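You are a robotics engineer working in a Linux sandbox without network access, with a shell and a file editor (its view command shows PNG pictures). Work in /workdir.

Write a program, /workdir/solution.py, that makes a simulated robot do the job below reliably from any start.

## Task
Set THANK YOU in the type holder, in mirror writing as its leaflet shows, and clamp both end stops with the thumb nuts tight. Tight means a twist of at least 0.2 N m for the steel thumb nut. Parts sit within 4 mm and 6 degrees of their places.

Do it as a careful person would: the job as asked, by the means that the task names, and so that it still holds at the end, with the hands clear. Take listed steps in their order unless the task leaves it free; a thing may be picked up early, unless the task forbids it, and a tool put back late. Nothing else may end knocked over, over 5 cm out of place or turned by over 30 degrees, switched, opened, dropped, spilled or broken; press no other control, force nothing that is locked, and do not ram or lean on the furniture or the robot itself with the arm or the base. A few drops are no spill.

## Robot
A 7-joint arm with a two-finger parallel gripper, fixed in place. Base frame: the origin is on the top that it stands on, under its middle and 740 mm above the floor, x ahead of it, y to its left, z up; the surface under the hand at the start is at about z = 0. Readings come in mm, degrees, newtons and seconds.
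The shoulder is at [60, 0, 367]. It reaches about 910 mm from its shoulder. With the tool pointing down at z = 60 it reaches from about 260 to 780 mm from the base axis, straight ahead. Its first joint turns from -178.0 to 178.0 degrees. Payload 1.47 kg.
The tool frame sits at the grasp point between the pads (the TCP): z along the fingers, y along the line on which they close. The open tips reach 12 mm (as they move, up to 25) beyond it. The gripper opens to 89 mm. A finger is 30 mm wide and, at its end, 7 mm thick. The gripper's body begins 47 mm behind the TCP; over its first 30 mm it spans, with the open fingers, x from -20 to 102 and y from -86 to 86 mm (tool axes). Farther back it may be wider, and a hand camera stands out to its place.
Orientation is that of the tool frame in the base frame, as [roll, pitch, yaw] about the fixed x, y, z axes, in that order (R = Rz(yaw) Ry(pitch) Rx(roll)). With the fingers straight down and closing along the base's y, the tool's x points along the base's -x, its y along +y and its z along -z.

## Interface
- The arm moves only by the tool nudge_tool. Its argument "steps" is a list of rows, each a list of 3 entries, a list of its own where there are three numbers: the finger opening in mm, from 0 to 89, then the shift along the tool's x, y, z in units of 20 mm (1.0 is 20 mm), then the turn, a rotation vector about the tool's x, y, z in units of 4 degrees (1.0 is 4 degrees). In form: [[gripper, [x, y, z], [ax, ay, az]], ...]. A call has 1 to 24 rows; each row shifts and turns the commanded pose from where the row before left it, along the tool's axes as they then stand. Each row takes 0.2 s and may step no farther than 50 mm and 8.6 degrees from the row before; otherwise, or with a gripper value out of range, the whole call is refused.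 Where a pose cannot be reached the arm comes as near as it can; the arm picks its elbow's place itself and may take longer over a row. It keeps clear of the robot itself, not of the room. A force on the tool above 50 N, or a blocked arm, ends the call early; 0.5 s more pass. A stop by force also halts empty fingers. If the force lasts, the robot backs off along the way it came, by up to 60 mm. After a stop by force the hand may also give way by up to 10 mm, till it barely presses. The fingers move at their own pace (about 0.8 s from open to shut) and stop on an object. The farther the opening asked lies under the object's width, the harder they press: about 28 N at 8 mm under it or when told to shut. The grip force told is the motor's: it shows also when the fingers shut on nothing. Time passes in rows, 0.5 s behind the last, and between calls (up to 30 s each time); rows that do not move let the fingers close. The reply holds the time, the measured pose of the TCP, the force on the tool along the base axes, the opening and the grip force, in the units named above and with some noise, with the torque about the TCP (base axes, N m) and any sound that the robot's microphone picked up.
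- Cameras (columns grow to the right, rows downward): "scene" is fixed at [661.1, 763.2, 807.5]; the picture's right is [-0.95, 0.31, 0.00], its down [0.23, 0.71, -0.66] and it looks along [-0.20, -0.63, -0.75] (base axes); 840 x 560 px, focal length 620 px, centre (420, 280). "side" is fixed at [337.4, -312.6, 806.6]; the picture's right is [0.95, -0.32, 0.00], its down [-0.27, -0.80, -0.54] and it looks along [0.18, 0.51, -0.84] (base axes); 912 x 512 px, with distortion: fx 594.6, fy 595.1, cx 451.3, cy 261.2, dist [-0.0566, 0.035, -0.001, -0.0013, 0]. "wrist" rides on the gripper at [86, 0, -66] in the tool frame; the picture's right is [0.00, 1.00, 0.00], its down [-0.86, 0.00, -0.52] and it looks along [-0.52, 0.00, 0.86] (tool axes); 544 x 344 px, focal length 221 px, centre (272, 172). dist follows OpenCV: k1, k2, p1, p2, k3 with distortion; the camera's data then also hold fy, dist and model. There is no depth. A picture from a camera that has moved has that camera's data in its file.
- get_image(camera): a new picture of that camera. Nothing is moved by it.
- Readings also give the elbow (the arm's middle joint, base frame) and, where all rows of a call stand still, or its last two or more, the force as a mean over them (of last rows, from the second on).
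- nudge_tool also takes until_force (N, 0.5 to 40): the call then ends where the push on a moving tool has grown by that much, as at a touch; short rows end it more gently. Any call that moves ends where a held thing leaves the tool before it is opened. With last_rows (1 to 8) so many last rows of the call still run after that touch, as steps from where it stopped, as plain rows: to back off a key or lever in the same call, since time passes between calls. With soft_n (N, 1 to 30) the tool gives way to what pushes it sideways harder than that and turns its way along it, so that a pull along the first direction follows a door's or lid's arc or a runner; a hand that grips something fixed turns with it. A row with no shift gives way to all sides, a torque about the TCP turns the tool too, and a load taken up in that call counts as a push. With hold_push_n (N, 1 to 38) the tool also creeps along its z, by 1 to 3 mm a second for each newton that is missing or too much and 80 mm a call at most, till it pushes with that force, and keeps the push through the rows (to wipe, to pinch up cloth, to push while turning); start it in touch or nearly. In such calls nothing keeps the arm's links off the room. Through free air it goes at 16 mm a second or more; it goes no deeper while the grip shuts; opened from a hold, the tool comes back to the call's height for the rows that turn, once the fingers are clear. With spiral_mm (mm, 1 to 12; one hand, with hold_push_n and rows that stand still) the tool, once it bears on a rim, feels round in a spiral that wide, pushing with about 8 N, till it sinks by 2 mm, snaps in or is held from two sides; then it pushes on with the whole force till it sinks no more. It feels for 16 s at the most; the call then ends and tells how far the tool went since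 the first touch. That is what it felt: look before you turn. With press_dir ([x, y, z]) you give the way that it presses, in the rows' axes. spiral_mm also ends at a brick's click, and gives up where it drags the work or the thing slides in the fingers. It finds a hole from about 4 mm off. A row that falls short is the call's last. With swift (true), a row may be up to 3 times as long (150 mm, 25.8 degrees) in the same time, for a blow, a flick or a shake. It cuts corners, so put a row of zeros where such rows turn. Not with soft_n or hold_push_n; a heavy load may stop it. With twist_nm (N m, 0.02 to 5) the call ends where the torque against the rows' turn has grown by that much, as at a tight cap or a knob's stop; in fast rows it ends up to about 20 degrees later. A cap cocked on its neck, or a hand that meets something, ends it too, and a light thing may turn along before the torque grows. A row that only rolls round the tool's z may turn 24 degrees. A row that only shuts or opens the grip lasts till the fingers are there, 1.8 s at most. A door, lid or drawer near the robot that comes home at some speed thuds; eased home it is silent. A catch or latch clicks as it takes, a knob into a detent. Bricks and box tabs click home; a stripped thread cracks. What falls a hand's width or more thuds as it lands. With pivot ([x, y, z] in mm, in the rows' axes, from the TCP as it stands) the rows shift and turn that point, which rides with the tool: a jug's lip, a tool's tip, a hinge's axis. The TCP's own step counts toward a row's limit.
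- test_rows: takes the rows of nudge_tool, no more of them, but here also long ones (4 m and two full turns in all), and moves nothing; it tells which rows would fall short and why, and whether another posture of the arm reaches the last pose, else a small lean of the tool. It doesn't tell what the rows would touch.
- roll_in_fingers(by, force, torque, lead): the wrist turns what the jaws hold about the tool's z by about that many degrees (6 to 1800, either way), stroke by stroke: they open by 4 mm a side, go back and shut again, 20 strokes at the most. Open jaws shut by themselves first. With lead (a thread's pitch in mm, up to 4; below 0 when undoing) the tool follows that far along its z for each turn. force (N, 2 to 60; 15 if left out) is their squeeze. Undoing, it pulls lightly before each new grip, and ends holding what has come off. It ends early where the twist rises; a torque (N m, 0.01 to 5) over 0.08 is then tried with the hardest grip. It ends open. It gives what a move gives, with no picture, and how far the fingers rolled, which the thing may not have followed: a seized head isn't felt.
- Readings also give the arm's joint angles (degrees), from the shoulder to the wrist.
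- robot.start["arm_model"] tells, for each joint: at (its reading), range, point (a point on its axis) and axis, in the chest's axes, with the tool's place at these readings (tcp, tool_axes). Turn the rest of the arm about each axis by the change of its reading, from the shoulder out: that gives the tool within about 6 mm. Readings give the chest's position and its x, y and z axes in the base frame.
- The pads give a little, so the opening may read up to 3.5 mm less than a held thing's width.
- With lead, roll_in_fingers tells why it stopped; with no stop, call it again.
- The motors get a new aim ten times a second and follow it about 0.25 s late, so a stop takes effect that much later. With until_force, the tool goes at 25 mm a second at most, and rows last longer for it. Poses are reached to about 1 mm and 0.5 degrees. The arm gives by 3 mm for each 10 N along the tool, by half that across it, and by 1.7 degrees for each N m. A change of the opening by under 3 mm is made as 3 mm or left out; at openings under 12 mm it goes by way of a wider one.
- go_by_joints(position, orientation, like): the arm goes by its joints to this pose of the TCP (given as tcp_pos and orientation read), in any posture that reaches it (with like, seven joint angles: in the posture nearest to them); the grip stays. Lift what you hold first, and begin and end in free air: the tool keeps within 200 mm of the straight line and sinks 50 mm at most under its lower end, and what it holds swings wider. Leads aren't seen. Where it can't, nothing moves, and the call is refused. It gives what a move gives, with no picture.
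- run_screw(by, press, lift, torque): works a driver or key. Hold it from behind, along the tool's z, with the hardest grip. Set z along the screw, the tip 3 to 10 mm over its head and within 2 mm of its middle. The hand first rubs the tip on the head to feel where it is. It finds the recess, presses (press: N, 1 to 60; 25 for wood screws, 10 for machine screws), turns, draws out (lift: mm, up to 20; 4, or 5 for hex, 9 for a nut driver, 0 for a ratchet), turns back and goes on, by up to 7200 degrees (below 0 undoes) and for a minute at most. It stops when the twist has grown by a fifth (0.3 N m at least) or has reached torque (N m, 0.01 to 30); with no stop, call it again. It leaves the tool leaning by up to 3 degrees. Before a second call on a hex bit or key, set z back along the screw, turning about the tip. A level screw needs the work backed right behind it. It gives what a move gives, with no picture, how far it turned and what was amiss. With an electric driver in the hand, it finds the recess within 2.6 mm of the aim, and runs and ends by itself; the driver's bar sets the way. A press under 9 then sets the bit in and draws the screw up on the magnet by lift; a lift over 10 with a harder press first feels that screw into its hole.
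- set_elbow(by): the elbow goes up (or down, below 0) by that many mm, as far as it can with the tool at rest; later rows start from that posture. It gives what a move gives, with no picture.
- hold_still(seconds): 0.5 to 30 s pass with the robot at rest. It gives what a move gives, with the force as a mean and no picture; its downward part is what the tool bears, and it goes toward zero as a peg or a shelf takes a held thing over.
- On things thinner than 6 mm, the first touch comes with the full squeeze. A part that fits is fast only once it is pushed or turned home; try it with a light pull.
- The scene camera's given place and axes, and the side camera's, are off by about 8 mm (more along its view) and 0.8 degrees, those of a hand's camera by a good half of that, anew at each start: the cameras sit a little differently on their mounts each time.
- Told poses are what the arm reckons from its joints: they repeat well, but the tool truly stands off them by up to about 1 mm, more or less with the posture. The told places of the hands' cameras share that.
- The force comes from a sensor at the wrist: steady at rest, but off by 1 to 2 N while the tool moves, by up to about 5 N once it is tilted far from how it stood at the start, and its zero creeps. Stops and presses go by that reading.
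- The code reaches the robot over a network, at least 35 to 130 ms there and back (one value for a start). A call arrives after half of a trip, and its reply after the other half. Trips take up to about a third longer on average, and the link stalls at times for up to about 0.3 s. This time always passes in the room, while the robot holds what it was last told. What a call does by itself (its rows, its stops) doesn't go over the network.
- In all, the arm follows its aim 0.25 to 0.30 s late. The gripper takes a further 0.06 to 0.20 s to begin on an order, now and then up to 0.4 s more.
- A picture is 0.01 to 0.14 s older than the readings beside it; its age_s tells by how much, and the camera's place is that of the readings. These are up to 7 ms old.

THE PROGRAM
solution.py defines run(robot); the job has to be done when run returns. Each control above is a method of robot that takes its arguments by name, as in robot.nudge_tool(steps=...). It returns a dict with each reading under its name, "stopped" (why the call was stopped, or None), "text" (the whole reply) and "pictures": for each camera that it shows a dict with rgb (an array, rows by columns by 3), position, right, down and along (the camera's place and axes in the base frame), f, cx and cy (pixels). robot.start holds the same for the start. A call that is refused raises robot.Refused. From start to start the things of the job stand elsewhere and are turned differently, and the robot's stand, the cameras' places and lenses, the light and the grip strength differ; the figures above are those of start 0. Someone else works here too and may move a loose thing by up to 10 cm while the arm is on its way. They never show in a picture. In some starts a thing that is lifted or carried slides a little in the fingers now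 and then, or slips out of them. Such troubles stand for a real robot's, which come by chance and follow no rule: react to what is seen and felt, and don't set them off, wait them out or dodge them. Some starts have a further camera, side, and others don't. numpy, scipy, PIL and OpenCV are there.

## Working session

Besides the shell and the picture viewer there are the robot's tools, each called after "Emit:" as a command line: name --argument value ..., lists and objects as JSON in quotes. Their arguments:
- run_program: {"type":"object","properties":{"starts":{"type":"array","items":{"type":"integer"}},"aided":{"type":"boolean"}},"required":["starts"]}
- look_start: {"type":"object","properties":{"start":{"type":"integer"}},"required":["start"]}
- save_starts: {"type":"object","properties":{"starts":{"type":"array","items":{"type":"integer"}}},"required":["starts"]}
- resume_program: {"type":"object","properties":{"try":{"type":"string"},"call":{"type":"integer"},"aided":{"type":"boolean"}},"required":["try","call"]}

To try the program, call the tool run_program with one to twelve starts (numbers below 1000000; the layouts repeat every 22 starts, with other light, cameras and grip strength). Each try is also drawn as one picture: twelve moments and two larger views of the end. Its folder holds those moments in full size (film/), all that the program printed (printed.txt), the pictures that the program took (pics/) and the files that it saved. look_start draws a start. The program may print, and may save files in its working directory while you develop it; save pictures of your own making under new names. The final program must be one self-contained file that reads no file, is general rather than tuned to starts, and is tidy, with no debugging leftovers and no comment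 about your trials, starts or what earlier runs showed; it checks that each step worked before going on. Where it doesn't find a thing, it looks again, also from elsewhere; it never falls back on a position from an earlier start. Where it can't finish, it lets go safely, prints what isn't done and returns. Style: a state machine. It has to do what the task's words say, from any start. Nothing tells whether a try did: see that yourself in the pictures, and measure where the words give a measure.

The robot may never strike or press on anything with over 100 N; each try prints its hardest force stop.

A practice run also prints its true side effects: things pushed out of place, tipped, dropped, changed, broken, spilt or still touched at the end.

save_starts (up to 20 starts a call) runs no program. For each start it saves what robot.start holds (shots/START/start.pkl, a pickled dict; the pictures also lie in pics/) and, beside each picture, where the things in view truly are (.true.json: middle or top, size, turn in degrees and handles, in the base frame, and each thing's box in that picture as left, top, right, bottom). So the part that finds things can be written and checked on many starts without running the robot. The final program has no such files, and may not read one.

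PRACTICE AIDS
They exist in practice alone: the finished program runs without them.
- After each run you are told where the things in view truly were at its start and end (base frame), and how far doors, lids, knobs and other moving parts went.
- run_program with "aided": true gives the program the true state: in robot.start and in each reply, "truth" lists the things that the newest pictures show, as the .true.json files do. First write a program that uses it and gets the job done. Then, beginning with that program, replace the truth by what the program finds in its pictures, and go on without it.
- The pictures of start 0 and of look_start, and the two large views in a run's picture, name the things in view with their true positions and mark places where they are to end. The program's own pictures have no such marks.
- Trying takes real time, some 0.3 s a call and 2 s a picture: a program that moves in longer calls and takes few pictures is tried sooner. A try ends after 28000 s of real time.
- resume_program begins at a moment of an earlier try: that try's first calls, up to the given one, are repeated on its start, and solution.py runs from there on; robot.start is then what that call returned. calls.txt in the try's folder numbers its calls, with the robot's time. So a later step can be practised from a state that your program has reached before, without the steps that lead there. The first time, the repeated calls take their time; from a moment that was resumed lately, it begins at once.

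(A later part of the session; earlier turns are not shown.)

View /workdir/dev/a.png

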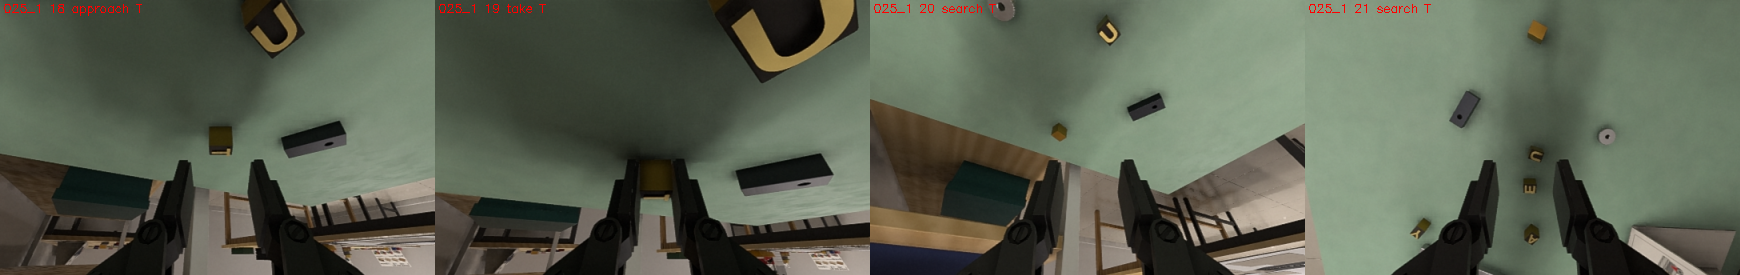

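```bash
cd /workdir; ls; ls dev dev/src; wc -l dev/src/*.py; cat dev/src/10_geometry.py dev/src/20_parts.py dev/src/30_arm.py
```

```text
dev
pics
runs
shots
solution.py
start0
dev:
AV.pkl
M.pkl
a.png
b.png
base.py
build.py
cal0.py
cal1.py
d0.npy
d1.npy
ed.py
exp_common.py
kin0.py
lay.py
leaf.pkl
m0.png
m1.png
m2.png
m2.py
m3.png
mont.py
sm.py
sol.py
src
t1.py
t10.py
t11.py
t12.py
t13.py
t14.py
t15.py
t16.py
t17.py
t2.py
t3.py
t4.py
t5.py
t6.py
t7.py
t8.py
t9.py
tr.py
ut.py
x_data.py
x_dbg.py
x_drop.py
x_e1.py
x_tap.py

dev/src:
10_geometry.py
20_parts.py
30_arm.py
40_view.py
45_holder.py
50_shapes.py
55_fallen.py
60_robot.py
65_room.py
70_plans.py
80_job.py
   75 dev/src/10_geometry.py
   79 dev/src/20_parts.py
  131 dev/src/30_arm.py
  125 dev/src/40_view.py
   92 dev/src/45_holder.py
  173 dev/src/50_shapes.py
   56 dev/src/55_fallen.py
  170 dev/src/60_robot.py
  139 dev/src/65_room.py
  192 dev/src/70_plans.py
  442 dev/src/80_job.py
 1674 total
"""Sets THANK YOU in the type holder and clamps the end stops. Units: mm, degrees, N."""
import collections
import contextlib
import functools
import itertools

import cv2
import numpy as np
from scipy.ndimage import gaussian_filter1d
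from scipy.optimize import least_squares
from scipy.spatial.transform import Rotation

# ---------------------------------------------------------------- poses

X, Y, Z = np.eye(3)
norm = np.linalg.norm


def shift(*xyz):
    pose = np.eye(4)
    pose[:3, 3] = np.hstack(xyz)
    return pose


def turn(axis, degrees):
    x, y, z = axis
    cross = np.array([[0, -z, y], [z, 0, -x], [-y, x, 0]])
    angle = np.radians(degrees)
    pose = np.eye(4)
    pose[:3, :3] += np.sin(angle) * cross + (1 - np.cos(angle)) * cross @ cross
    return pose


def flat(x, y, yaw=0.0, z=0.0):
    return shift(x, y, z) @ turn(Z, yaw)


def inverse(pose):
    back = np.eye(4)
    back[:3, :3] = pose[:3, :3].T
    back[:3, 3] = -pose[:3, 3] @ pose[:3, :3]
    return back


def apply(pose, points):
    return np.asarray(points, float) @ pose[:3, :3].T + pose[:3, 3]


def yaw_of(pose):
    return np.degrees(np.arctan2(pose[1, 0], pose[0, 0]))


def wrap(degrees, period=360):
    return (degrees + period / 2) % period - period / 2


def gap(a, b):
    """Level distance between two poses."""
    return norm(a[:2, 3] - b[:2, 3])


def turn_between(a, b):
    """Rotation vector from pose a to pose b, in degrees about a's axes."""
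    return Rotation.from_matrix(a[:3, :3].T @ b[:3, :3]).as_rotvec(degrees=True)


def hand_down(heading, tilt=0.0):
    """Fingers down, camera side towards `heading`, fingers swung to that side by `tilt`."""
    return turn(Z, heading) @ turn(X, 180) @ turn(Y, tilt)


def grid(xs, ys, zs):
    return np.array(list(itertools.product(xs, ys, zs)), float)


# ---------------------------------------------------------------- the things of the job

# A part's frame lies in its middle: x along the channel, y towards the top of the letter, z up.
LETTER_WIDTHS = dict(T=16, H=16, A=18, N=16, K=18, Y=17, O=18, U=16, E=16, R=17, V=18)
SIZES = {name: (width, 21, 23) for name, width in LETTER_WIDTHS.items()}
SIZES.update(space=(14, 21, 19), stop=(52, 21, 15), nut=(26, 26, 13))
PARTS = tuple(SIZES)
STOP_HOLE, HOLE_RADIUS, RELIEF = 12, 3.6, 1.5

# Outlines of the raised letters as seen on the types, in tenths of a mm. E, R and V are not used.
GLYPHS = dict(
    T="-70,82 70,82 70,52 18,52 18,-82 -18,-82 -18,52 -70,52",
    H="-71,82 -34,82 -34,19 34,19 34,82 71,82 71,-82 34,-82 34,-13 -34,-13 -34,-82 -71,-82",
    A="-80,-82 -21,82 21,82 80,-82 43,-82 30,-42 -30,-42 -43,-82 | -21,-12 0,52 21,-12",
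    N="-71,-82 -71,82 -36,82 -36,-42 28,82 71,82 71,-82 36,-82 36,40 -27,-82",
    K="76,82 39,82 39,12 -30,82 -70,82 -5,12 -78,-82 -36,-82 22,-10 39,-24 39,-82 76,-82",
    Y="-76,82 -38,82 0,16 38,82 76,82 19,-14 19,-82 -19,-82 -19,-14",
    O="0,83 30,78 55,64 74,38 81,0 74,-38 55,-64 30,-78 0,-83 -30,-78 -55,-64 -74,-38 -81,0 -74,38 -55,64 -30,78"
      " | 0,54 24,48 39,30 45,0 39,-30 24,-48 0,-54 -24,-48 -39,-30 -45,0 -39,30 -24,48",
    U="-71,82 -35,82 -35,-26 -25,-46 0,-54 25,-46 35,-26 35,82 71,82 71,-28 61,-57 38,-76 0,-83 -38,-76 -61,-57"
      " -71,-28",
    E="-68,-82 -68,-52 31,-52 31,-14 -56,-14 -56,16 31,16 31,52 -63,52 -63,82 68,82 68,-82",
    R="75,82 -25,82 -54,70 -68,42 -66,15 -54,-2 -35,-13 -77,-82 -37,-82 0,-19 38,-19 38,-82 75,-82"
      " | 38,54 38,8 -14,9 -31,22 -31,40 -16,53",
    V="-79,82 -42,82 0,-49 42,82 79,82 18,-82 -18,-82")

# The holder's frame lies on the table under its middle, with x along the channel.
HOLDER_SIZE, HOLDER_BEVEL = (265, 68, 12), 0.45
CHANNEL_FLOOR, STUD_X = 20, 114.7
SIZES.update(base=HOLDER_SIZE, floor=(150.6, 22, 8), wall=(150.6, 5.8, 15), rail=(265, 4, 4), stud=(6, 6, 25))
HOLDER_PIECES = [("base", shift(0, 0, 6)), ("floor", shift(0, 0, 16))] + [
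    (name, turn(Z, end) @ shift(middle)) for end in (0, 180)
    for name, middle in (("wall", (0, 13.9, 19.5)), ("rail", (0, 13, 14)), ("stud", (STUD_X, 0, 24.5)))]


def jobs():
    """(part, its place in the holder's frame), in the leaflet's order. The line runs right to left."""
    line = ["T", "H", "A", "N", "K", "space", "Y", "O", "U"]
    play = 0.2
    edge = (sum(SIZES[name][0] + play for name in line) - play) / 2
    for name in line:
        width, _, height = SIZES[name]
        yield name, shift(edge - width / 2, 0, CHANNEL_FLOOR + height / 2)
        edge -= width + play
    for end in (0, 180):
        yield "stop", turn(Z, end) @ shift(STUD_X - STOP_HOLE, 0, HOLDER_SIZE[2] + SIZES["stop"][2] / 2)
    for end in (0, 180):
        yield "nut", turn(Z, end) @ shift(STUD_X, 0, HOLDER_SIZE[2] + SIZES["stop"][2] + SIZES["nut"][2] / 2)


@functools.lru_cache(maxsize=None)
def body(name, count=2):
    """Points throughout a part, so many along each side."""
    points = grid(*[np.linspace(-side / 2, side / 2, count) for side in SIZES[name]])
    if name == "nut":
        rim = [apply(turn(Z, angle), points[:count] * (1, 0, 1)) for angle in range(0, 360, 30)]
        points = np.vstack([points * (0.6, 0.6, 1), *rim])
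    return points


def turns_to_right(name, pose):
    """How many quarter turns it takes to stand a part upright."""
    up = pose[2, 2] if name in GLYPHS else abs(pose[2, 2])
    return round(np.degrees(np.arccos(np.clip(up, -1, 1))) / 90)


class Thing:
    """A loose thing; its name is None until it has been seen from close by."""

    def __init__(self, name, pose):
        self.name, self.pose = name, pose
        self.looks = 0

    def standing(self):
        """True if it stands on the table the right way up."""
        up = self.pose[2, 2] if self.name in GLYPHS else abs(self.pose[2, 2])
        return up > 0.999 and abs(self.pose[2, 3] - SIZES[self.name][2] / 2) < 1


# ---------------------------------------------------------------- arm and room

SHOULDER = np.array([60.0, 0.0])
JOINT_RESERVE = (5, 5, 5, 2.5, 5, 5, 10)


def block(pose, size, margin):
    """An obstacle: a box about `pose`, grown by `margin`."""
    return inverse(pose), np.array(size, float) / 2, margin


PLATE = block(shift(-2.5, 40, 85), (275, 350, 30), 4)
POLE = block(shift(-100, 170, 550), (0, 0, 900), 42)
COLUMN = block(shift(60, 0, 230), (0, 0, 260), 72)
TABLE = block(shift(0, 0, -500), (4000, 4000, 1000), 1.5)
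STAND = [PLATE, POLE, COLUMN, TABLE]
MAP_CELL, MAP_CELLS = 10, 240


def map_cells(points):
    return tuple(np.clip(np.rint(points[:, :2] / MAP_CELL).astype(int) + MAP_CELLS // 2, 0, MAP_CELLS - 1).T)


def clear_of(points, blocks, radius=0.0):
    """True if balls of `radius` about the points stay out of all blocks."""
    frames, halves, margins = (np.array(column) for column in zip(*blocks))
    middle = points.mean(0)
    away = norm(np.maximum(abs(frames[:, :3, :3] @ middle + frames[:, :3, 3]) - halves, 0), axis=1)
    near = np.nonzero(away < norm(points - middle, axis=1).max() + margins + radius)[0]
    for i in near[np.argsort(away[near])]:
        outside = np.maximum(abs(apply(frames[i], points)) - halves[i], 0)
        if (outside ** 2).sum(1).min() < (margins[i] + radius) ** 2:
            return False
    return True


class Obstacles:
    """Blocks, and a map of the heights of whatever else stands about."""

    def __init__(self, blocks, heights):
        self.blocks, self.heights = blocks, heights

    def clear(self, points, radius=0.0, stand=STAND):
        heights = self.heights[map_cells(points)]
        return (not ((heights > 0) & (points[:, 2] - radius < heights)).any()
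                and clear_of(points, stand + self.blocks, radius))

    def hand_clear(self, pose, opening, radius=0.0):
        return self.clear(apply(pose, hand_points(round(opening))), radius)

    def arm_clear(self, links):
        return self.clear(links, 48, [POLE, TABLE])


def finger_reach(opening):
    """How far the finger tips stand beyond the TCP."""
    return np.interp(opening, (0, 12, 24, 37, 55, 70, 89), (24.5, 25.5, 25.6, 24.6, 22.1, 18.9, 12.5))


def hand_pieces(opening):
    """The hand as convex clouds of points in the tool frame; the first six are the fingers."""
    tip, pad, knuckle = finger_reach(opening), opening / 2, 58 + opening / 3
    across = np.linspace(-15, 15, 5)
    ends, roots, links = [], [], []
    for side in (np.array([1, 1, 1]), np.array([1, -1, 1])):
        ends.append(grid(across, (pad, pad + 7), np.linspace(tip, tip - 17, 3)) * side)
        roots.append(grid(across, (pad, pad + 14), np.linspace(tip - 19, tip - 40, 3)) * side)
        spine = [(pad + 16, tip - 33), (pad + 4, tip - 45), (pad / 2 + 31, -20), (pad / 3 + 46, -30),
                 (knuckle - 2, -40), (knuckle, -50), (knuckle, -70), (10, -60)]
        links.append(np.array([(x, y, z) for x in (-8, 8) for y, z in spine]) * side)
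    body = np.vstack([grid((-half, 0, half), (-50, -25, 0, 25, 50), (z,))
                      for half, z in ((21, -47), (26, -70), (31, -100), (38, -140), (38, -200))])
    box = grid((-58, -33), (-17, 0, 17), (-85, -108, -130))
    camera = np.vstack([grid((72, 87, 103), (-16, 0, 16), (-61, -80, -100)), grid((55,), (0,), (-115,))])
    return ends + roots + links + [body, box, camera]


@functools.lru_cache(maxsize=None)
def hand_points(opening):
    return np.vstack(hand_pieces(opening))


class Kinematics:
    def __init__(self, start):
        model, chest = start["arm_model"], np.array(start["chest position"])
        self.at = np.array(model["at"])
        self.low, self.high = np.array(model["range"]).T + np.outer((1, -1), JOINT_RESERVE)
        self.points = np.array(model["point"]) + chest
        self.axes = np.array(model["axis"]) / norm(model["axis"], axis=1, keepdims=True)
        self.tool = shift(np.array(model["tcp"]) + chest)
        self.tool[:3, :3] = np.array(model["tool_axes"]).T

    def forward(self, joints):
        """The tool's pose, and a point on and the direction of each joint's axis."""
        pose, points, axes = np.eye(4), [], []
        for point, axis, angle in zip(self.points, self.axes, joints - self.at):
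            points.append(apply(pose, point))
            axes.append(pose[:3, :3] @ axis)
            step = turn(axis, angle)
            step[:3, 3] = point - step[:3, :3] @ point
            pose = pose @ step
        return pose @ self.tool, np.array(points), np.array(axes)

    def solve(self, goal, near=None):
        """Joint angles for a tool pose, with the elbow up; None if there are none."""
        wrist = apply(goal, -250 * Z)
        if norm(wrist - self.points[1]) > 740:
            return None
        joints = near
        if near is None:
            bearing = np.degrees(np.arctan2(wrist[1], wrist[0] - SHOULDER[0]))
            joints = np.array([bearing, 20, 0, 115, 0, 45, wrap(bearing - yaw_of(goal))])
        freedom = np.array([1, 1, 0.3, 1, 1, 1, 1])
        for _ in range(40):
            pose, points, axes = self.forward(joints)
            twist = pose[:3, :3] @ np.radians(turn_between(pose, goal))
            error = np.r_[goal[:3, 3] - pose[:3, 3], 200 * twist]
            if norm(error) < 0.5:
                joints = np.r_[joints[:6], wrap(joints[6])]
                return joints if (joints > self.low).all() and (joints < self.high).all() else None
            jacobian = np.vstack([np.cross(axes, pose[:3, 3] - points).T, 200 * axes.T]) * freedom
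            step = freedom * (jacobian.T @ np.linalg.solve(jacobian @ jacobian.T + 60 * np.eye(6), error))
            joints = joints + np.degrees(step) * min(1, 0.4 / abs(step).max())
        return None

    def links(self, joints):
        """Points along the forearm and the wrist."""
        pose, points, _ = self.forward(joints)
        return np.vstack([np.linspace(points[3], points[5], 5), apply(pose, [-220 * Z, -280 * Z])])
```

```bash
cd /workdir; cat dev/src/40_view.py dev/src/45_holder.py
```

```text
# ---------------------------------------------------------------- pictures

TABLE_COLOUR = np.array([115.0, 140.0, 122.0])


def balanced(rgb):
    """The picture with its colours scaled so that the green table always looks the same."""
    rgb = rgb.astype(np.float32)
    pixels = cv2.blur(rgb, (5, 5))[::3, ::3].reshape(-1, 3)
    red, green, blue = pixels.T
    table = pixels[(red < 0.91 * green) & (blue < green) & (blue > 0.7 * green) & (green > 50)]
    if len(table) < 100:
        return rgb
    colour = np.median(table / table[:, 1:2], axis=0) * np.median(table[:, 1])
    return rgb * (TABLE_COLOUR / colour).astype(np.float32)


class View:
    """A picture, its camera, and what kind of surface each pixel shows."""

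    def __init__(self, picture, mount=np.zeros(6)):
        left, _, right = np.linalg.svd(np.array([picture["right"], picture["down"], picture["along"]]).T)
        self.told = shift(picture["position"])
        self.told[:3, :3] = left @ right
        self.focal, self.middle = picture["f"], np.array([picture["cx"], picture["cy"]]) - 0.5
        self.remount(mount)
        self.rgb = balanced(picture["rgb"])
        red, green, blue = cv2.GaussianBlur(self.rgb, (0, 0), 1.0).transpose(2, 0, 1)
        self.brass = (blue < 0.68 * red - 4) & (red > 0.85 * green)
        self.table = (red < 0.9 * green) & (blue < 0.97 * green) & (blue > 0.7 * green) & (green > 48)
        self.black = (green < 62) & ~self.brass & ~self.table
        self.grey = ~(self.brass | self.table | self.black) & (red > 0.93 * green)
        self.usable = np.ones(red.shape, bool)

    def remount(self, mount):
        """Corrects the told camera pose by a shift and a rotation vector in its own axes."""
        correction = shift(mount[:3])
        correction[:3, :3] = Rotation.from_rotvec(mount[3:], degrees=True).as_matrix()
        self.pose = self.told @ correction
        self.place = self.pose[:3, 3]

    def project(self, points):
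        local = (np.asarray(points, float) - self.place) @ self.pose[:3, :3]
        return local[..., :2] / np.maximum(local[..., 2:], 1) * self.focal + self.middle

    def point_at(self, pixel, height):
        ray = self.pose[:3, :3] @ np.r_[(np.asarray(pixel) - self.middle) / self.focal, 1]
        return self.place + ray * (height - self.place[2]) / min(ray[2], -0.01)

    def sample(self, layer, points):
        """A layer's values at world points; 0 outside the picture and behind the hand."""
        column, row = np.moveaxis(np.rint(self.project(points)).astype(int), -1, 0)
        inside = (column >= 0) & (column < layer.shape[1]) & (row >= 0) & (row < layer.shape[0])
        row, column = row * inside, column * inside
        return layer[row, column] * (inside & self.usable[row, column])

    def mask(self, points, grow=0):
        """The pixels within the outline of a convex cloud of points."""
        image = np.zeros(self.usable.shape, np.uint8)
        hull = cv2.convexHull(np.rint(self.project(points)).clip(-9000, 9000).astype(np.int32))
        cv2.fillConvexPoly(image, hull, 1)
        if grow:
            cv2.polylines(image, [hull], True, int(grow > 0), 2 * abs(grow))
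        return image > 0

    def covered(self, solids, grow):
        """The pixels that show any of these (name, pose)."""
        pixels = np.zeros_like(self.usable)
        for name, pose in solids:
            pixels |= self.mask(apply(pose, body(name, 3)), grow)
        return pixels


def best_poses(score, guesses, count, steps):
    """Refines the best few (x, y, yaw) guesses; gives the best pose and its score."""
    scores = np.concatenate([score(chunk) for chunk in np.array_split(guesses, len(guesses) // 4000 + 1)])
    found = guesses[np.argsort(-scores)[:count]]
    around = grid(*[(0, -1, 1)] * 3)
    for scale in (1, 1, 0.5, 0.5, 0.5, 0.25, 0.25, 0.25, 0.12, 0.12):
        tries = found[:, None] + around * steps * scale
        scores = score(tries.reshape(-1, 3)).reshape(len(found), -1)
        found = tries[np.arange(len(found)), scores.argmax(1)]
    return flat(*found[scores.max(1).argmax()]), scores.max()


def placed(guesses, points):
    """Model points in the world, for each (x, y, yaw) guess."""
    x, y, yaw = guesses.T[:, :, None]
    cos, sin = np.cos(np.radians(yaw)), np.sin(np.radians(yaw))
    a, b, c = points.T
    return np.stack(np.broadcast_arrays(x + cos * a - sin * b, y + sin * a + cos * b, c), -1)


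def pale_shape_score(views, inside, outside):
    """Scores guesses of a pale thing: `inside` points pale and `outside` points on bare table."""
    def score(guesses):
        inner, outer = placed(guesses, inside), placed(guesses, outside)
        pale = sum(v.sample(v.grey, inner).mean(1) - v.sample(v.table, inner).mean(1) for v in views)
        bare = sum(v.sample(v.table, outer).mean(1) for v in views)
        seen = sum(v.sample(v.usable, outer).mean(1) for v in views)
        return np.maximum(pale, 0) * bare / np.maximum(seen, 1) ** 2
    return score


# The leaflet's frame lies in the middle of its lower edge, with x towards its back.
LEAFLET_SIZE = (297, 420)
LEAFLET_FACE = turn(Y, -63)


def find_leaflet(views, near=None):
    length, width = LEAFLET_SIZE
    sides = np.array([-1, 1]) * width / 2
    inside = apply(LEAFLET_FACE, grid((6, 20, 70, 150, length - 15), np.linspace(*sides * 0.96, 7), (0,)))
    outside = np.vstack([grid((-6, -20, -45), np.linspace(*sides * 1.15, 9), (0,)),
                         grid((3, 12), np.r_[sides * 1.08, sides * 1.2], (0,))])
    if near is None:
        guesses = grid(np.arange(-300, 900, 25), np.arange(-800, 800, 25), np.arange(-180, 180, 8))
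        away = guesses[:, :2] - SHOULDER
        facing = abs(wrap(guesses[:, 2] - np.degrees(np.arctan2(away[:, 1], away[:, 0])))) < 80
        guesses = guesses[facing & (norm(away, axis=1) > 280) & (norm(away, axis=1) < 850)]
    else:
        guesses = np.r_[near[:2, 3], yaw_of(near)] + grid((-20, 0, 20), (-20, 0, 20), (-3, 0, 3))
    return best_poses(pale_shape_score(views, inside, outside), guesses, 30, (12, 12, 4))


def find_holder(views, leaflet=None, near=None):
    """The holder's pose to a few mm, and how well it matches (1 at best)."""
    length, width, top = HOLDER_SIZE
    inside = grid(np.linspace(-1, 1, 9) * (length / 2 - 6), np.array([-1, 0, 1]) * (width / 2 - 6), (top,))
    outside = np.vstack([grid(np.linspace(-1, 1, 7) * length / 2, (-width / 2 - 12, width / 2 + 12), (6,)),
                         grid((-length / 2 - 12, length / 2 + 12), np.linspace(-1, 1, 5) * width / 2, (6,))])
    if near is None:
        spots = grid(np.arange(-200, 850, 12), np.arange(-750, 750, 12), (top,))
        spots = spots[sum(view.sample(view.grey, spots) for view in views) > 0]
        back, aside, _ = apply(inverse(leaflet), spots).T
        spots = spots[(norm(spots[:, :2] - SHOULDER, axis=1) < 750) & (back < np.where(abs(aside) < 280, -10, 170))]
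        guesses = np.vstack([spots * (1, 1, 0) + yaw * Z for yaw in range(0, 180, 9)])
    else:
        guesses = np.r_[near[:2, 3], yaw_of(near)] + grid(*[(-16, 0, 16)] * 2, (-4, 0, 4))
    return best_poses(pale_shape_score(views, inside, outside), guesses, 12, (6, 6, 3))


def holder_rim(view, holder, reach):
    """Points of the rim of the holder's base: in its frame, and as pixels with their normals."""
    length, width, top = HOLDER_SIZE
    beside_rails = np.r_[np.linspace(-31, -21, 6), np.linspace(21, 31, 6)]
    lengthwise = np.linspace(-1, 1, 53) * (length / 2 - 4)
    points, tangents = [], []
    for yaw, out, along in zip((0, 90, 180, 270), (length, width) * 2, (beside_rails, lengthwise) * 2):
        points.append(apply(turn(Z, yaw), grid((out / 2 - HOLDER_BEVEL,), along, (top,))))
        tangents.append(np.tile(apply(turn(Z, yaw), Y), (len(along), 1)))
    points = np.vstack(points)
    pixels = view.project(apply(holder, points))
    tangents = view.project(apply(holder, points + np.vstack(tangents))) - pixels
    tangents /= norm(tangents, axis=1, keepdims=True) + 1e-9
    normals = tangents[:, ::-1] * (-1, 1)
    blur = 0.8 + reach / 6
    offsets = np.arange(-reach - 2 * blur, reach + 2 * blur, 0.5)
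    taps = (pixels[:, None, None] + normals[:, None, None] * offsets[:, None, None]
            + tangents[:, None, None] * np.arange(-2, 3)[:, None]).astype(np.float32)

    def profile(layer):
        maps = taps.reshape(len(points), -1, 2)
        return cv2.remap(layer.astype(np.float32), maps, None, cv2.INTER_LINEAR).reshape(taps.shape[:3]).mean(2)

    red, green, _ = view.rgb.transpose(2, 0, 1)
    paleness = profile(red - green * TABLE_COLOUR[0] / TABLE_COLOUR[1])
    fall = -gaussian_filter1d(paleness, 2 * blur, axis=1, order=1, mode="nearest") * 5 * blur
    peak = np.where(abs(offsets) <= reach, fall, -np.inf).argmax(1)
    each = np.arange(len(points))
    before, at, after = (fall[each, peak + i] for i in (-1, 0, 1))
    found = offsets[peak] + 0.25 * (before - after) / np.minimum(before - 2 * at + after, -1e-6)
    good = ((at > 5) & (at >= before) & (at >= after) & (profile(view.usable & ~view.brass).min(1) > 0.99)
            & (profile(view.grey)[:, 0] > 0.5))
    return points[good], (pixels + normals * found[:, None])[good], normals[good]


def rim_errors(view, holder, rim):
    points, pixels, normals = rim
    return ((view.project(apply(holder, points)) - pixels) * normals).sum(1)


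def fit_holder(view, holder, reaches=(8, 3)):
    """Refines the holder's pose along what the picture shows of it; None if it isn't there."""
    start, change = holder, np.zeros(3)
    for reach in reaches:
        rim = holder_rim(view, holder, reach)
        if len(rim[0]) < 20:
            return None
        change = least_squares(lambda c: np.r_[rim_errors(view, start @ flat(*c), rim), 0.1 * c],
                               change, loss="soft_l1", f_scale=0.4).x
        holder = start @ flat(*change)
    return holder if np.median(abs(rim_errors(view, holder, rim))) < 0.8 else None


def calibrate(views, holder):
    """The wrist camera's true mount and the holder's pose from several views; also the error in pixels."""
    rims = [holder_rim(view, find_holder([view], near=holder)[0], 16) for view in views]

    def errors(values):
        for view in views:
            view.remount(values[:6])
        pose = holder @ flat(*values[6:9])
        return np.concatenate([rim_errors(view, pose, rim) + values[9] for view, rim in zip(views, rims)]
                              + [values * (0.02, 0.02, 0.02, 0.3, 0.3, 0.3, 0, 0, 0, 1)])

    values = np.zeros(10)
    for reach in (8, 3, 3):
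        values = least_squares(errors, values, loss="soft_l1", f_scale=0.4).x
        errors(values)
        rims = [holder_rim(view, holder @ flat(*values[6:9]), reach) for view in views]
    result = least_squares(errors, values, loss="soft_l1", f_scale=0.4)
    fewest = min(len(rim[0]) for rim in rims)
    error = np.percentile(abs(errors(result.x)), 75) if fewest > 25 else np.inf
    return result.x[:6], holder @ flat(*result.x[6:9]), error
```

```bash
cd /workdir; cat dev/src/50_shapes.py dev/src/55_fallen.py dev/src/60_robot.py
```

```text
# ---------------------------------------------------------------- measuring parts

@functools.lru_cache(maxsize=None)
def glyph_image(name, blur):
    """The letter's face at 10 pixels a mm, with its middle at (150, 150)."""
    image = np.zeros((301, 301), np.float32)
    outlines = [[pair.split(",") for pair in outline.split()] for outline in GLYPHS[name].split("|")]
    cv2.fillPoly(image, [np.array(outline).astype(np.int32) + 150 for outline in outlines], 1)
    return cv2.GaussianBlur(image, (0, 0), blur)


def soft(depth):
    """How much of a pixel is covered that lies this many pixels inside an edge."""
    return 0.5 + 0.5 * np.tanh(depth / 0.9)


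def grown(mask, pixels):
    return cv2.dilate(mask.astype(np.uint8), np.ones((2 * pixels + 1,) * 2)) > 0


def spun(pose, degrees):
    """The pose turned about the vertical through it."""
    return shift(pose[:3, 3]) @ turn(Z, degrees) @ shift(-pose[:3, 3]) @ pose


class Patch:
    """Some pixels of a picture, to which a part is fitted: it is drawn in free colours among the known solids."""

    CHANNELS = np.array([[0.12, 1.0, 0.3], [0.12, -0.82, 0.3], [0.12, 0.0, -0.6]], np.float32)

    def __init__(self, view, mask, solids=()):
        self.view = view
        rows, columns = (index[::len(index) // 2500 + 1] for index in np.nonzero(mask & view.usable))
        self.pixels = np.c_[columns, rows].astype(float)
        colours = view.rgb @ self.CHANNELS
        self.colours = colours[rows, columns]
        rays = np.c_[(self.pixels - view.middle) / view.focal, np.ones(len(rows))] @ view.pose[:3, :3].T
        self.rays = rays / norm(rays, axis=1, keepdims=True)
        self.ramps = ((self.pixels - self.pixels.mean(0)) / 20).T
        self.floor = view.place - self.rays * view.place[2] / np.minimum(self.rays[:, 2:], -0.01)

        # What lies round the patch, shadows and all, is carried on into it.
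        around = np.dstack([colours, np.ones(mask.shape, np.float32)]) * (~mask & view.usable)[..., None]
        around = (cv2.GaussianBlur(around, (19, 19), 3) + 1e-3 * cv2.blur(around, (61, 61)))[rows, columns]
        backdrop = [np.ones(len(rows)), *(around[:, :3] / (around[:, 3:] + 1e-12) / 20).T, *self.ramps]
        drawn = [entry for entry in (self.draw(*solid) for solid in solids) if entry[0].sum() > 10]
        self.depth = np.full(len(rows), np.inf)
        for cover, layers, depth in drawn:
            shows = np.prod([1 - other * (nearer < depth) for other, _, nearer in drawn], axis=0)
            backdrop += [layer * shows for layer in layers if layer @ shows > 5]
            self.depth = np.where(cover > 0.5, np.minimum(self.depth, depth), self.depth)
        self.backdrop = np.array(backdrop)
        self.contrast = norm(self.unexplained(self.backdrop))

    def unexplained(self, design):
        colours = np.linalg.solve(design @ design.T + 0.01 * np.eye(len(design)), design @ self.colours)
        return (self.colours - design.T @ colours).ravel()

    def draw(self, name, pose):
        """The pixels' cover by a solid, by each of its faces (largest first) and marks, and its distance."""
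        half = np.array(SIZES[name]) / 2
        eye, rays = apply(inverse(pose), self.view.place), self.rays @ pose[:3, :3] + 1e-9
        scale = self.view.focal / norm(eye)
        depth = ((-np.sign(rays) * half - eye) / rays).max(1)
        near, far = (eye[:2] + rays[:, :2] * (side * half[2] - eye[2]) / rays[:, 2:]
                     for side in np.sign(eye[2]) * np.array([1, -1]))
        if name == "nut":
            part = np.clip((near * (near - far)).sum(1) / (((far - near) ** 2).sum(1) + 1e-9), 0, 1)
            whole = soft((half[0] - norm(near + (far - near) * part[:, None], axis=1)) * scale)
            faces = [soft((half[0] - 0.4 - norm(near, axis=1)) * scale) * (abs(eye[2]) > half[2])]
            faces.append(whole - faces[0])
        else:
            drop = RELIEF * Z / 2 * (name in GLYPHS)
            faces = [np.zeros(len(rays))] if (abs(eye) <= half).all() else []
            for axis in np.nonzero(abs(eye) > half)[0]:
                sights = FACE_CORNERS[axis, eye[axis] > 0] * (half - drop) - drop - eye
                inward = np.cross(sights[[1, 2, 3, 0]], sights)
                faces.append(soft(rays @ (inward.T * self.view.focal / norm(inward, axis=1))).prod(1))
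        layers = sorted(faces, key=lambda cover: -cover.sum())
        if name in ("nut", "stop") and abs(eye[2]) > half[2]:
            hole = (STOP_HOLE * (name == "stop"), 0)
            layers.append(soft((HOLE_RADIUS - norm(near - hole, axis=1)) * scale))
        if name in GLYPHS and eye[2] > half[2]:
            places = np.clip(near[None] * 10 + 150, 0, 300).astype(np.float32)
            layers.append(cv2.remap(glyph_image(name, round(7 / scale) + 1), places, None, cv2.INTER_LINEAR)[0])
        return sum(faces), layers, depth

    def errors(self, name, pose):
        cover, layers, depth = self.draw(name, pose)
        shows = soft(self.depth + 3 - depth)
        behind = 1 - cover * shows
        outside = np.maximum(abs(apply(inverse(pose), self.floor)) - np.array(SIZES[name]) / 2, 0)
        away = norm(self.floor - pose[:3, 3], axis=1) - 14 if name == "nut" else norm(outside, axis=1)
        shadow = np.exp(-np.maximum(away, 0) / 4)
        return self.unexplained(np.vstack([self.backdrop * behind, shadow * behind, np.array(layers) * shows,
                                           self.ramps * layers[0] * shows]))


FACE_CORNERS = {(axis, side > 0): np.roll([(side, a, b * side) for a, b in ((1, 1), (-1, 1), (-1, -1), (1, -1))], axis, 1)
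                for axis in range(3) for side in (1, -1)}


def misfit(patches, name, pose):
    """What share of the patches' contrast a part leaves unexplained."""
    return norm([norm(patch.errors(name, pose)) for patch in patches]) / norm([patch.contrast for patch in patches])


def fit(patches, name, posed, freedoms, rounds=6):
    """The misfit and the pose of the best among posed(values), from values of zero on."""
    def errors_at(values):
        pose = posed(values)
        return np.concatenate([patch.errors(name, pose) for patch in patches])

    values = np.zeros(freedoms)
    errors = errors_at(values)
    for _ in range(rounds):
        slopes = np.array([errors_at(values + 0.1 * unit) - errors for unit in np.eye(freedoms)]) / 0.1
        step = -np.linalg.solve(slopes @ slopes.T + 60 * np.eye(freedoms), slopes @ errors)
        errors, values = min(((errors_at(tried), tried) for tried in (values + step, values + 2.5 * step)),
                             key=lambda entry: norm(entry[0]))
        if norm(step) < 0.03:
            break
    return norm(errors) / norm([patch.contrast for patch in patches]), posed(values)


def settle(patches, name, pose):
    """Fits a part that may be shifted and turned on its support."""
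    return fit(patches, name, lambda v: shift(v[0], v[1], 0) @ spun(pose, 2 * v[2] * (name != "nut")), 3)


def recognise(patch):
    """The (misfit, pose, name) of each reading of a patch as an upright part, best first."""
    view, middle = patch.view, patch.pixels.mean(0)
    readings = []
    for name, yaws in (("nut", (0,)), ("stop", range(0, 180, 12)), ("space", range(0, 180, 15))):
        height = SIZES[name][2]
        guesses = [flat(*view.point_at(middle, height * share)[:2], yaw, height / 2)
                   for share in (0.5, 0.75, 1) for yaw in yaws]
        readings.append((*settle([patch], name, min(guesses, key=lambda pose: misfit([patch], name, pose))), name))
        if name == "stop":
            readings.append((*settle([patch], name, spun(readings[-1][1], 180)), name))
    start = shift(view.point_at(middle, SIZES["O"][2] / 2))
    guesses = [(name, spun(start, yaw)) for name in GLYPHS for yaw in range(0, 360, 15)]
    for name, pose in sorted(guesses, key=lambda guess: misfit([patch], *guess))[:8]:
        readings.append((*settle([patch], name, pose), name))
    return sorted(readings, key=lambda entry: entry[0])


def likeness(view, name, pose):
    """How well the picture shows the top of a part within 3 mm of this pose, 1 at best."""
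    width, depth, height = SIZES[name]
    top = grid(np.linspace(-0.45, 0.45, 17) * width, np.linspace(-0.45, 0.45, 17) * depth, (height / 2,))
    if name not in GLYPHS:
        kind = dict(space=view.brass, stop=view.black, nut=view.grey)[name]
        return view.sample(kind, apply(pose, top * (0.7, 0.7, 1))).mean()
    face = glyph_image(name, 5)[tuple((top[:, 1::-1] * 10 + 150).astype(int).T)]
    seen = [view.sample(view.rgb[..., 0], apply(pose, top + offset))
            for offset in grid(np.arange(-3, 3.1, 0.5), np.arange(-2, 2.1, 0.5), (0,))]
    return max(np.corrcoef(face, values + 1e-3 * top[:, 0])[0, 1] for values in seen)


def blobs(view, pixels):
    """(mask, place on the table) of each lump among these pixels that is about as large as a part."""
    solid = (pixels & view.usable).astype(np.uint8)
    for operation in (cv2.MORPH_CLOSE, cv2.MORPH_OPEN):
        solid = cv2.morphologyEx(solid, operation, np.ones((3, 3)))
    count, labels, stats, middles = cv2.connectedComponentsWithStats(solid)
    for label in range(1, count):
        spot = view.point_at(middles[label], 10)
        depth = (spot - view.place) @ view.pose[:3, 2]
        area = stats[label, cv2.CC_STAT_AREA] * (depth / view.focal) ** 2 * depth / norm(spot - view.place)
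        if 100 < area < 3500 and stats[label, cv2.CC_STAT_AREA] > 25:
            yield labels == label, spot
def lying(name, pose):
    """The pose tipped onto the nearest face, on the table."""
    axis = 2 if name == "nut" else abs(pose[2, :3]).argmax()
    up = pose[:3, axis] * np.sign(pose[2, axis])
    level = shift(pose[:2, 3], SIZES[name][axis] / 2)
    level[:3, :3] = Rotation.align_vectors([Z], [up])[0].as_matrix() @ pose[:3, :3]
    return level


def tumbled(pose, values):
    """The pose shifted, and turned about its middle, by six values."""
    moved = shift(pose[:3, 3] + values[:3])
    moved[:3, :3] = Rotation.from_rotvec(4 * values[3:], degrees=True).as_matrix() @ pose[:3, :3]
    return moved


def turned_over(pose, rotations):
    for rotation in rotations.as_matrix():
        other = pose.copy()
        other[:3, :3] = pose[:3, :3] @ rotation
        yield other


def locate(patches, name, spot):
    """The misfit and the pose of a part that lies near a point, any way up."""
    def best(poses, count):
        return sorted(poses, key=lambda pose: misfit(patches, name, pose))[:count]

    def refined(poses, rounds):
        found = [fit(patches, name, functools.partial(tumbled, pose), 6, rounds) for pose in poses]
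        return sorted(found, key=lambda entry: entry[0])

    def guesses(point):
        level = [spun(pose, yaw) for pose in turned_over(shift(point), quarter_turns) for yaw in range(0, 90, 15)]
        return best(level, 5) + best(turned_over(shift(point), Rotation.random(200, random_state=1)), 3)

    quarter_turns = Rotation.create_group("O")
    found = refined(guesses(spot), 5)
    found = refined([found[0][1], *guesses(found[0][1][:3, 3])], 5)
    found = refined(turned_over(found[0][1], quarter_turns), 2)
    score, pose = refined([pose for _, pose in found[:4]], 8)[0]
    level_score, level = settle(patches, name, lying(name, pose))
    if level_score < 1.12 * score or norm(turn_between(pose, level)) < 10 and abs(pose - level)[2, 3] < 4:
        score, pose = level_score, level
    return score, pose @ turn(X, 180 * (name not in GLYPHS and pose[2, 2] < 0))


def has_slid(before, pixels, after):
    """True if the edges within these pixels have moved between two pictures from the hand."""
    first, second = (np.sqrt(norm(cv2.Sobel(cv2.GaussianBlur(np.sqrt(view.rgb), (0, 0), 0.8), cv2.CV_32F, 0, 1), axis=2))
                     for view in (before, after))
    rows, columns = np.nonzero(pixels & before.usable)
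    match = {by: np.corrcoef(first[rows, columns], second[rows + by, columns])[0, 1] for by in range(-15, 16)}
    moved = max(match, key=match.get)
    dbg('  slide', moved, match[moved])  #D
    return abs(moved) > 1 or match[moved] < 0.5
# ---------------------------------------------------------------- moving

class Stuck(Exception):
    """The job cannot go on."""


class Slipped(Exception):
    """What the fingers held is gone."""


class Arm:
    """The robot's controls, and the search for clear ways."""

    CAMERA = np.array([86.0, 0.0, -66.0])

    def __init__(self, robot):
        self.robot = robot
        self.kinematics = Kinematics(robot.start)
        self.mount = np.zeros(6)
        self.load = None
        self.read(robot.start)
        self.opening = min(self.width, 89)
        self.aim = self.pose

    def read(self, reply):
        self.pose = shift(reply["tcp_pos"])
        self.pose[:3, :3] = Rotation.from_euler("xyz", reply["orientation"], degrees=True).as_matrix()
        self.joints = np.array(reply["joint angles"])
        self.width = reply["gripper_width"]
        self.twist = reply["ft_torque"][2]
        self.force = np.array(reply["wrist_force"])  #D
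        self.stopped = reply["stopped"]
        if self.stopped:
            self.aim = self.pose
        if self.load is not None and (self.width < 8 or "left the tool" in (self.stopped or "")):
            self.load, self.aim = None, self.pose
            raise Slipped

    def rows(self, rows, **options):
        self.read(self.robot.nudge_tool(steps=rows, **options))

    def grip(self, opening):
        self.opening = opening
        self.rows([[opening, [0, 0, 0], [0, 0, 0]]])

    def slide(self, goal, step=20.0, **options):
        """A straight move from the commanded pose; False if it was stopped."""
        way, twist = goal[:3, 3] - self.aim[:3, 3], turn_between(self.aim, goal)
        count = int(max(1, np.ceil(norm(way) / step), np.ceil(norm(twist) / 6)))
        rows = []
        for i in range(count):
            axes = self.aim[:3, :3] @ Rotation.from_rotvec(twist * i / count, degrees=True).as_matrix()
            rows.append([self.opening, (way @ axes / count / 20).tolist(), (twist / count / 4).tolist()])
        for first in range(0, count, 24):
            self.rows(rows[first:first + 24], **options)
            if self.stopped:
                return False
        self.aim = goal
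        return True

    def roll(self, degrees, step=24, sink=0.0, **options):
        """Turns the hand about its own axis, sinking so many mm a row; False if it was stopped."""
        count = int(np.ceil(abs(degrees) / step))
        if count:
            self.rows([[self.opening, [0, 0, sink / 20], [0, 0, degrees / count / 4]]] * count, **options)
            self.aim = self.pose
        return not (count and self.stopped)

    def feel_in(self):
        """Lets what bears on a rim feel its way round until it sinks in."""
        self.rows([[self.opening, [0, 0, 0], [0, 0, 0]]] * 4, hold_push_n=6, spiral_mm=3)
        self.aim = self.pose

    def look(self):
        view = View(self.robot.get_image(camera="wrist")["pictures"]["wrist"], self.mount)
        for piece in hand_pieces(self.width)[:6]:
            view.usable &= ~view.mask(apply(self.pose, piece), 5 if self.mount.any() else 18)
        return view

    def posture(self, poses, obstacles, opening):
        """Joint angles for the first of these poses, if all of them can be reached and are clear."""
        if not all(obstacles.hand_clear(pose, opening) for pose in poses):
            return None
        found = [None]
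        for pose in poses:
            joints = self.kinematics.solve(pose, found[-1])
            if joints is None or not obstacles.arm_clear(self.kinematics.links(joints)):
                return None
            found.append(joints)
        return found[1] if np.ptp(found[1:], axis=0).max() < 45 else None

    def effort(self, joints):
        """How long the way to this posture is."""
        return norm((joints - self.joints) * (1.5, 1.5, 1, 1, 0.7, 0.7, 0.45))

    def leg(self, start, end, obstacles):
        """Stops along a straight way in joint space, or None if that way isn't clear."""
        count = int(norm((end - start) * (3, 3, 3, 2, 1, 1, 0.7)) / 9) + 2
        track = []
        for i, joints in enumerate(np.linspace(start, end, count + 1)[1:-1]):
            pose = self.kinematics.forward(joints)[0]
            slack = min(8, i, count - 2 - i)
            if not (obstacles.hand_clear(pose, self.width, slack) and obstacles.arm_clear(self.kinematics.links(joints))
                    and (self.load is None or obstacles.clear(apply(pose, self.load), slack))):
                return None
            track.append(pose[:3, 3])
        ends = [self.kinematics.forward(joints)[0][:3, 3] for joints in (start, end)]
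        middle = track[len(track) // 2]
        if norm(middle - np.mean(ends, axis=0)) < 130 and middle[2] > min(ends[0][2], ends[1][2]) - 30:
            return [end]
        half = (start + end) / 2
        first, second = self.leg(start, half, obstacles), self.leg(half, end, obstacles)
        return first and second and first + second

    def raised(self, joints, height, obstacles):
        """A posture about above the given one that a clear leg leads to."""
        pose = self.kinematics.forward(joints)[0]
        if pose[2, 3] >= height:
            return joints
        outward = np.r_[pose[:2, 3] - SHOULDER, 0] / norm(pose[:2, 3] - SHOULDER)
        for out in (0, -40, 40, -90, 90, -160):
            above = self.kinematics.solve(shift(out * outward + (height - pose[2, 3]) * Z) @ pose, joints)
            if above is not None and abs(above[6] - joints[6]) < 90 and self.leg(joints, above, obstacles):
                return above
        return None

    def route(self, joints, obstacles):
        for height in (0, 115, 150, 220, 320):
            vias = [self.raised(self.joints, height, obstacles), self.raised(joints, height, obstacles)]
            if vias[0] is None or vias[1] is None:
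                continue
            stops = [self.joints, *vias, joints]
            legs = [self.leg(a, b, obstacles) for a, b in zip(stops, stops[1:]) if a is not b]
            if all(legs):
                return sum(legs, [])
        return None

    def travel(self, goal, joints, obstacles):
        """Goes to a pose in the given posture by a clear way; False if it didn't get there."""
        stops = self.route(joints, obstacles)
        for stop in stops or ():
            pose = goal if stop is stops[-1] else self.kinematics.forward(stop)[0]
            angles = Rotation.from_matrix(pose[:3, :3]).as_euler("xyz", degrees=True)
            try:
                self.read(self.robot.go_by_joints(position=pose[:3, 3].tolist(), orientation=angles.tolist(),
                                                  like=stop.tolist()))
            except self.robot.Refused:
                return False
            self.aim = self.pose.copy()
            if self.stopped:
                return False
            self.aim[:3, 3] = pose[:3, 3]
        return stops is not None

    def viewpoints(self, target, distance, obstacles, headings=range(0, 360, 30)):
        """Clear poses that show a point in the upper middle of the picture, best first."""
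        found = []
        for heading, tilt in itertools.product(headings, (0, 18, -15, -30, 35, 55)):
            axes = hand_down(heading, tilt)
            ray = apply(axes @ turn(Y, -18), Z)
            camera = target - distance * ray
            if not clear_of(np.linspace(camera, target, 25), [PLATE], 16):
                continue
            pose = shift(camera - apply(axes, self.CAMERA)) @ axes
            joints = self.posture([pose], obstacles, self.width) if obstacles.hand_clear(pose, self.width, 8) else None
            if joints is not None:
                found.append((self.effort(joints) + 4 * abs(tilt - 3), pose, joints))
        return [entry[1:] for entry in sorted(found, key=lambda entry: entry[0])]
```

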